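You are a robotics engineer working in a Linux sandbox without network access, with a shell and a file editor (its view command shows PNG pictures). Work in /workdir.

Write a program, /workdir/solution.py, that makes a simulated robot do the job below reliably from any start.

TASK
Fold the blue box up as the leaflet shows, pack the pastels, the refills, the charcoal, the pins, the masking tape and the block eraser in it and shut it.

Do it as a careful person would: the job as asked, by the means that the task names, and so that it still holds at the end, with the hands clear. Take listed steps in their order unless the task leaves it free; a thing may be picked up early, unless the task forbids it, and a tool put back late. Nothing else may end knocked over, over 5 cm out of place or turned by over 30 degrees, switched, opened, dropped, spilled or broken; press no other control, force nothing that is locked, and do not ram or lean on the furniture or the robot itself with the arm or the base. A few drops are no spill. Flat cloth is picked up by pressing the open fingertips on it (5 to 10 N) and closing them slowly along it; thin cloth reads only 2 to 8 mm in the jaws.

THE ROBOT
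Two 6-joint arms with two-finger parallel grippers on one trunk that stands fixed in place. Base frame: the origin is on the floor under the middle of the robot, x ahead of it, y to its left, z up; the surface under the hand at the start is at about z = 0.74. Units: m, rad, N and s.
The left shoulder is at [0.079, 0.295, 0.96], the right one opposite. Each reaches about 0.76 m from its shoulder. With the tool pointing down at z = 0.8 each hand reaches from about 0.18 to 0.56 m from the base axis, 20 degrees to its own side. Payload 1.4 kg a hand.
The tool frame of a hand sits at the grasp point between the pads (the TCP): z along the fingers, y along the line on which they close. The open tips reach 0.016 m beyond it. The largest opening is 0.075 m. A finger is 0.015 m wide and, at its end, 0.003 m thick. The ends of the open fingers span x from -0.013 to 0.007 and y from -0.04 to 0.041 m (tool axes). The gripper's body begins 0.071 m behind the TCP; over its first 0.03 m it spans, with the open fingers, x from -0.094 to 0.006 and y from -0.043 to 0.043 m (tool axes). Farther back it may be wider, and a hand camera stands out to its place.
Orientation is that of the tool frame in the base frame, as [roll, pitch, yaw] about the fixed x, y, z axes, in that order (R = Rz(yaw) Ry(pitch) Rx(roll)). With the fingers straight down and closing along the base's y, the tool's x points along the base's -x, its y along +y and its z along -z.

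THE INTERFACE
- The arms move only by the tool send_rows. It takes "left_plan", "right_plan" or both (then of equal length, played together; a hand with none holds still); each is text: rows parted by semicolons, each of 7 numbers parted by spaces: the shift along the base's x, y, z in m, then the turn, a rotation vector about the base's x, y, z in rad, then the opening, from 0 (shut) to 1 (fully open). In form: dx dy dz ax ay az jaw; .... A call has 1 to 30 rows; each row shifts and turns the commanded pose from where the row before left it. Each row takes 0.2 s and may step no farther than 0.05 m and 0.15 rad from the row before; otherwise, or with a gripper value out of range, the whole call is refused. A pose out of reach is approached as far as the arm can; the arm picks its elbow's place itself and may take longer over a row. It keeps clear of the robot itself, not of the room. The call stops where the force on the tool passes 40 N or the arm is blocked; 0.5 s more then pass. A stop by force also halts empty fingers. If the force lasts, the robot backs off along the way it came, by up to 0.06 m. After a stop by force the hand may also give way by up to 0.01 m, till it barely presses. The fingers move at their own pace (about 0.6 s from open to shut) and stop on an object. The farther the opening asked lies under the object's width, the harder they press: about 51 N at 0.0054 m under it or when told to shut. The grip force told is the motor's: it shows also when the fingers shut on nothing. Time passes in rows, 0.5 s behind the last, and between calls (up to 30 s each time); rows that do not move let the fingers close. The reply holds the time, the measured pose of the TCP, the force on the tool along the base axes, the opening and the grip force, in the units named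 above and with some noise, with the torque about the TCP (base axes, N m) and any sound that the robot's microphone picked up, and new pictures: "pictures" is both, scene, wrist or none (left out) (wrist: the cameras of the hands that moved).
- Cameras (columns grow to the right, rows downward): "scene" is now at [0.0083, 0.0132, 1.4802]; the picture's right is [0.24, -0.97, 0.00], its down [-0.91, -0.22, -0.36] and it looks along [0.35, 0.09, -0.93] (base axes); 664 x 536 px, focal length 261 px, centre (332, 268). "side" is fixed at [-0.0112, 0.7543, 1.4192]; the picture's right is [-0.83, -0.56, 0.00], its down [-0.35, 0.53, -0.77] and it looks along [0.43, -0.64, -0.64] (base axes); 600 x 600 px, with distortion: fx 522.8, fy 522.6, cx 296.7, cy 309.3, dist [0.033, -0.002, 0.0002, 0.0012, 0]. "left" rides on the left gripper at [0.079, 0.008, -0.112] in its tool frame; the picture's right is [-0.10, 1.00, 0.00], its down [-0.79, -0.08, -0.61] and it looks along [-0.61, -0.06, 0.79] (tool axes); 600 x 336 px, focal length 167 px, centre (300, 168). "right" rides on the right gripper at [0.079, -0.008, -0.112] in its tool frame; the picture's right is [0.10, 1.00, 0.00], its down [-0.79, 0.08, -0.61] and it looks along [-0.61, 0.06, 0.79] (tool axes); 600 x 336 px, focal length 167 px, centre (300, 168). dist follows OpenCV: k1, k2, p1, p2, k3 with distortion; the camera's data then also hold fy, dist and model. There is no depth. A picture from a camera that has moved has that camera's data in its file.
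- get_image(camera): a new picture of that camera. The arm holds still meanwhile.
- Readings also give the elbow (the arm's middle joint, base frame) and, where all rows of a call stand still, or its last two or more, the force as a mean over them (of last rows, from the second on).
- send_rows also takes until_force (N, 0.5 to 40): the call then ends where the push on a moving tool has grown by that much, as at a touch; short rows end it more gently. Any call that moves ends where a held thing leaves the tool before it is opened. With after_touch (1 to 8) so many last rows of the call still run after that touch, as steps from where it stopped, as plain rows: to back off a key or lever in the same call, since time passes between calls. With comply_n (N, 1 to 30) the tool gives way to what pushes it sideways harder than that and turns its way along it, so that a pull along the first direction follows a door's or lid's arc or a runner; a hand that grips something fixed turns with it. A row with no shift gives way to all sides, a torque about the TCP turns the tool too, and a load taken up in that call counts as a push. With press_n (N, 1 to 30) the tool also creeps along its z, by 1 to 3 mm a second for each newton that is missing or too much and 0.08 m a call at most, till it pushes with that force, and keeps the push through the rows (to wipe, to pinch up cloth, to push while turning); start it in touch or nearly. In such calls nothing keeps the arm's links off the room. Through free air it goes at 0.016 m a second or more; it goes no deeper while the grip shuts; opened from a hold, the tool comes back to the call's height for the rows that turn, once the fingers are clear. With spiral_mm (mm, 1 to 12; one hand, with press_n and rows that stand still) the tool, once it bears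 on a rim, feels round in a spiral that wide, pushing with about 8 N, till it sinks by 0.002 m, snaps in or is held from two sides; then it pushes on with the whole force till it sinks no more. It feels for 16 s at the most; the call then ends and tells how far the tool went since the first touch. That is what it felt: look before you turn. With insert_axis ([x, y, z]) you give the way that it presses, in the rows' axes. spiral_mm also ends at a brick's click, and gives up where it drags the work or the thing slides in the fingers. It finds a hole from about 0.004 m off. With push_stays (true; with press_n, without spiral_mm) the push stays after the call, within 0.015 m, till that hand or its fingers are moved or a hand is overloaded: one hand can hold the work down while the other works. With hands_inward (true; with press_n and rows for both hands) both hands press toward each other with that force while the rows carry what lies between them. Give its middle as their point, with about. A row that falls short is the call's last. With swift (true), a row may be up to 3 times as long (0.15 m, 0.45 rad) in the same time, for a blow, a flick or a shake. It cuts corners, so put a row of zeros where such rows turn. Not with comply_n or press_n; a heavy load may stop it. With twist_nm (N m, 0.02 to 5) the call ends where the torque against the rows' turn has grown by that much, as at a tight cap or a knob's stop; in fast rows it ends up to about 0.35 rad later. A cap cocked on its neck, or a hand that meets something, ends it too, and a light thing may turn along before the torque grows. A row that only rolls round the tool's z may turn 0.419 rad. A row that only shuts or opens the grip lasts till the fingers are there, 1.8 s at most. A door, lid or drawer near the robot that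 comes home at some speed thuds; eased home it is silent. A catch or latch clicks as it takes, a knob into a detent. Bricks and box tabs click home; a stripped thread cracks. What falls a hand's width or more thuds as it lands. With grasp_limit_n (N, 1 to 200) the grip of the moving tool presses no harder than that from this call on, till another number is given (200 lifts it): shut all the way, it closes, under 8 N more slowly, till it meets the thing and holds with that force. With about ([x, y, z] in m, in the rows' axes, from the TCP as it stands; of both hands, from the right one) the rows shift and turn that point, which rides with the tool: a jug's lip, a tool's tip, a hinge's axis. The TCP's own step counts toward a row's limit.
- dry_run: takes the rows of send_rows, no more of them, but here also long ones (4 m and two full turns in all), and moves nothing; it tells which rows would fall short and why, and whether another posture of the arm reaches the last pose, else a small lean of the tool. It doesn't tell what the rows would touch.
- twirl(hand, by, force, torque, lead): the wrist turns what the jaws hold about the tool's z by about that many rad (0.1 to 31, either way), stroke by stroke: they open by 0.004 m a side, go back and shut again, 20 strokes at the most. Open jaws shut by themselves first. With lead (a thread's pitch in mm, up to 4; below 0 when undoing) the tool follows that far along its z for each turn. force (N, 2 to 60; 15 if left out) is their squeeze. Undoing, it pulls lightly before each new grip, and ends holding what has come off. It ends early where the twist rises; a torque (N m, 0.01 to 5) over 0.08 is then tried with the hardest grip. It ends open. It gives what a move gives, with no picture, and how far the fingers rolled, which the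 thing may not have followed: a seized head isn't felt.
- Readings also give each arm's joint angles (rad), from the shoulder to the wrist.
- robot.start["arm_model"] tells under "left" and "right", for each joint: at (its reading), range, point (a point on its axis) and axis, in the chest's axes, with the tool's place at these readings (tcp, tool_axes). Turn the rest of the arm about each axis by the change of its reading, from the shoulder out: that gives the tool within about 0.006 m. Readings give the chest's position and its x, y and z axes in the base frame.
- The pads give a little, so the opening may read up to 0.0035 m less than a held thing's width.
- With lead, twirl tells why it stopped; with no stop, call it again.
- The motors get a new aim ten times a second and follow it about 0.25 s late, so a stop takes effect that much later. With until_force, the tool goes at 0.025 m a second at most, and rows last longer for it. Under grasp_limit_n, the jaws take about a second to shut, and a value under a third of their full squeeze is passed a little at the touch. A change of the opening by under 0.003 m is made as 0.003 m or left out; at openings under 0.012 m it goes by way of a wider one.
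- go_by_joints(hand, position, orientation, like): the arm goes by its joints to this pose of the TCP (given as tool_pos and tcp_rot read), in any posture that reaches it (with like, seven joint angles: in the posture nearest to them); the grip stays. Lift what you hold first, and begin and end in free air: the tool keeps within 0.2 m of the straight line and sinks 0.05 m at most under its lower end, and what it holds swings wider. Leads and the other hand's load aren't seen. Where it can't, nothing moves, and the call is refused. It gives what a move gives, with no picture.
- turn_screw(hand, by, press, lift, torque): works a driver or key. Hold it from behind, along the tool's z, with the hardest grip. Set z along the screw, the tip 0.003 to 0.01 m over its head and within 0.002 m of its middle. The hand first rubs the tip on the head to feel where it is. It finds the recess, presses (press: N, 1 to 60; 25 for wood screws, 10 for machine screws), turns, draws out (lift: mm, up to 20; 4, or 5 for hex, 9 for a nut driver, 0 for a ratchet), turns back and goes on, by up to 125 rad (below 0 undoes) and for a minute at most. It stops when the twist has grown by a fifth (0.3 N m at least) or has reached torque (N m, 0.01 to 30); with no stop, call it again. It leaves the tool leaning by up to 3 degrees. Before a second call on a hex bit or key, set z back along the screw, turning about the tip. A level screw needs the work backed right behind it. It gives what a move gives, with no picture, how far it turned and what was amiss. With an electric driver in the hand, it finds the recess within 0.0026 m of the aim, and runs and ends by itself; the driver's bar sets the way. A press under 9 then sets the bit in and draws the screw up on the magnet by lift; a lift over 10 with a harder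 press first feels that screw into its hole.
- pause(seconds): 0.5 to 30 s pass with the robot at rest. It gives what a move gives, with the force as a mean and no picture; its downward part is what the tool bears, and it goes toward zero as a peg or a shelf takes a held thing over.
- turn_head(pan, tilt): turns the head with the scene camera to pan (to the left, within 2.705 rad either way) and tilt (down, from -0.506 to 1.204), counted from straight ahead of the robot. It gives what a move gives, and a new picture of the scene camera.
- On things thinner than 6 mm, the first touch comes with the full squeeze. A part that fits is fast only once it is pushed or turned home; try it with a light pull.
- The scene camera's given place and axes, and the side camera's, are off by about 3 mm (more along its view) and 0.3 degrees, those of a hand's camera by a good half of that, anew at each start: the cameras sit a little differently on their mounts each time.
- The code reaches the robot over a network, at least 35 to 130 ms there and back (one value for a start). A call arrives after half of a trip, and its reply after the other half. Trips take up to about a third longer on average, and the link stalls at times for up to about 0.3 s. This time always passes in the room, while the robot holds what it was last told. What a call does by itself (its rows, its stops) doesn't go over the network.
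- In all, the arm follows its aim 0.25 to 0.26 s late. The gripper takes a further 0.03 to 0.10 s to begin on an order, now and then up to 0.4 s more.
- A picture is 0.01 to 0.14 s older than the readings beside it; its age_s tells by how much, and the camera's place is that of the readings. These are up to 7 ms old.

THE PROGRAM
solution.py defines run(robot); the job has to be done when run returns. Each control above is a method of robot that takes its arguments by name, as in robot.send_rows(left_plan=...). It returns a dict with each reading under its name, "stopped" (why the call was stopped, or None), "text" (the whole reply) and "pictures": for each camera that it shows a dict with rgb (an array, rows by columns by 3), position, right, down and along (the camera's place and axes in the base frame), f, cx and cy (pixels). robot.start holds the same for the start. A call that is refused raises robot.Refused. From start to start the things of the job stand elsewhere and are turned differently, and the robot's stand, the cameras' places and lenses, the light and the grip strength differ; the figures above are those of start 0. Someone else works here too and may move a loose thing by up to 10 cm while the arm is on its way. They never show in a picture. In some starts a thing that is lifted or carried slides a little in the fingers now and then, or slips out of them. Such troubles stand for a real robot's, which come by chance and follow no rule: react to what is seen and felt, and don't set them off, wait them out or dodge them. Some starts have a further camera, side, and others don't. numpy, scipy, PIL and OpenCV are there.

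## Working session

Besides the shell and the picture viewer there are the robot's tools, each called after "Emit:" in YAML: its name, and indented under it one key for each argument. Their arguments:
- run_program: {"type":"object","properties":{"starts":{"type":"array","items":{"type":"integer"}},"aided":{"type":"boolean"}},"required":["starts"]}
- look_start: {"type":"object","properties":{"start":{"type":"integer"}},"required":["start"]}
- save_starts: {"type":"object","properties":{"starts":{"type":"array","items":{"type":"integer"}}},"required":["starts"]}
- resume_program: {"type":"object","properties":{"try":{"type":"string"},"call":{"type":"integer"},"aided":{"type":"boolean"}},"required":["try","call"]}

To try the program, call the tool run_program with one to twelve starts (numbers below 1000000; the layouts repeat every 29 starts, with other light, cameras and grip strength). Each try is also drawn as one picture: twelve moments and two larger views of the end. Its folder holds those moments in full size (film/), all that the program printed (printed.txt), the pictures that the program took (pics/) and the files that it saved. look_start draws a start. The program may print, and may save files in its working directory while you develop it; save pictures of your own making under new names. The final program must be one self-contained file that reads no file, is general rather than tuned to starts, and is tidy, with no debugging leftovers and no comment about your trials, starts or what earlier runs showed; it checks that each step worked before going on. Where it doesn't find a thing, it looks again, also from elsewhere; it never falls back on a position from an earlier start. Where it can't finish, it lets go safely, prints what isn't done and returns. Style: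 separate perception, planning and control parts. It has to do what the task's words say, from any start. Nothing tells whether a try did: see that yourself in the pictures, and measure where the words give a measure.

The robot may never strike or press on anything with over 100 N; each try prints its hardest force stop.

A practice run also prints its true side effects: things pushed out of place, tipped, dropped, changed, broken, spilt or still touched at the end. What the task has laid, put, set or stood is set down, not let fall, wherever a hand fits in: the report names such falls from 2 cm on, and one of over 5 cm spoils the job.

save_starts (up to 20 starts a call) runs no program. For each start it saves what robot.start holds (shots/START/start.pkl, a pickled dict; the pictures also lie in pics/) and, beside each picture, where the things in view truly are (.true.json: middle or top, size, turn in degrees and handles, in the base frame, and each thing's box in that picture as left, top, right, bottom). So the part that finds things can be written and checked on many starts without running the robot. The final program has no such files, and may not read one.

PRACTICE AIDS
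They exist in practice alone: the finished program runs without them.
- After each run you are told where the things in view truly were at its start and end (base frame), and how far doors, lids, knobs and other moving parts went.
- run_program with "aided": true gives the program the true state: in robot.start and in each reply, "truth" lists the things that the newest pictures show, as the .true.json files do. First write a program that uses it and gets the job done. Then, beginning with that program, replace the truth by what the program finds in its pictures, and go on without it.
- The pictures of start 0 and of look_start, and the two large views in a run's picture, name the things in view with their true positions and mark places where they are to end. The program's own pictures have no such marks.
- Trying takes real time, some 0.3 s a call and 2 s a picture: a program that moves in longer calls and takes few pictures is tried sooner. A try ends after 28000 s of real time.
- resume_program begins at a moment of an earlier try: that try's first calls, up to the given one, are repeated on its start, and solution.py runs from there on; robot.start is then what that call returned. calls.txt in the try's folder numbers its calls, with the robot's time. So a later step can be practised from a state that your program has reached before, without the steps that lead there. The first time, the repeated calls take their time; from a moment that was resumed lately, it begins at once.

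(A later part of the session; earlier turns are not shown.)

View /workdir/tmp/w3.png

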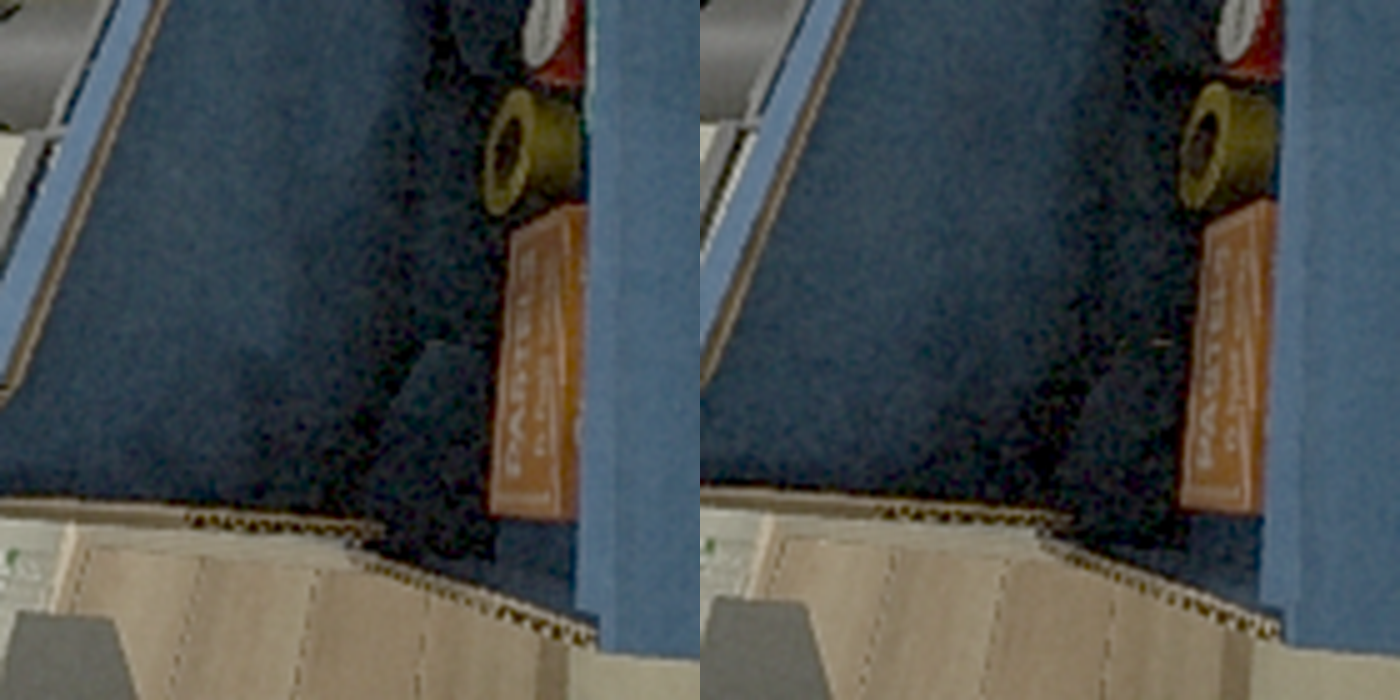

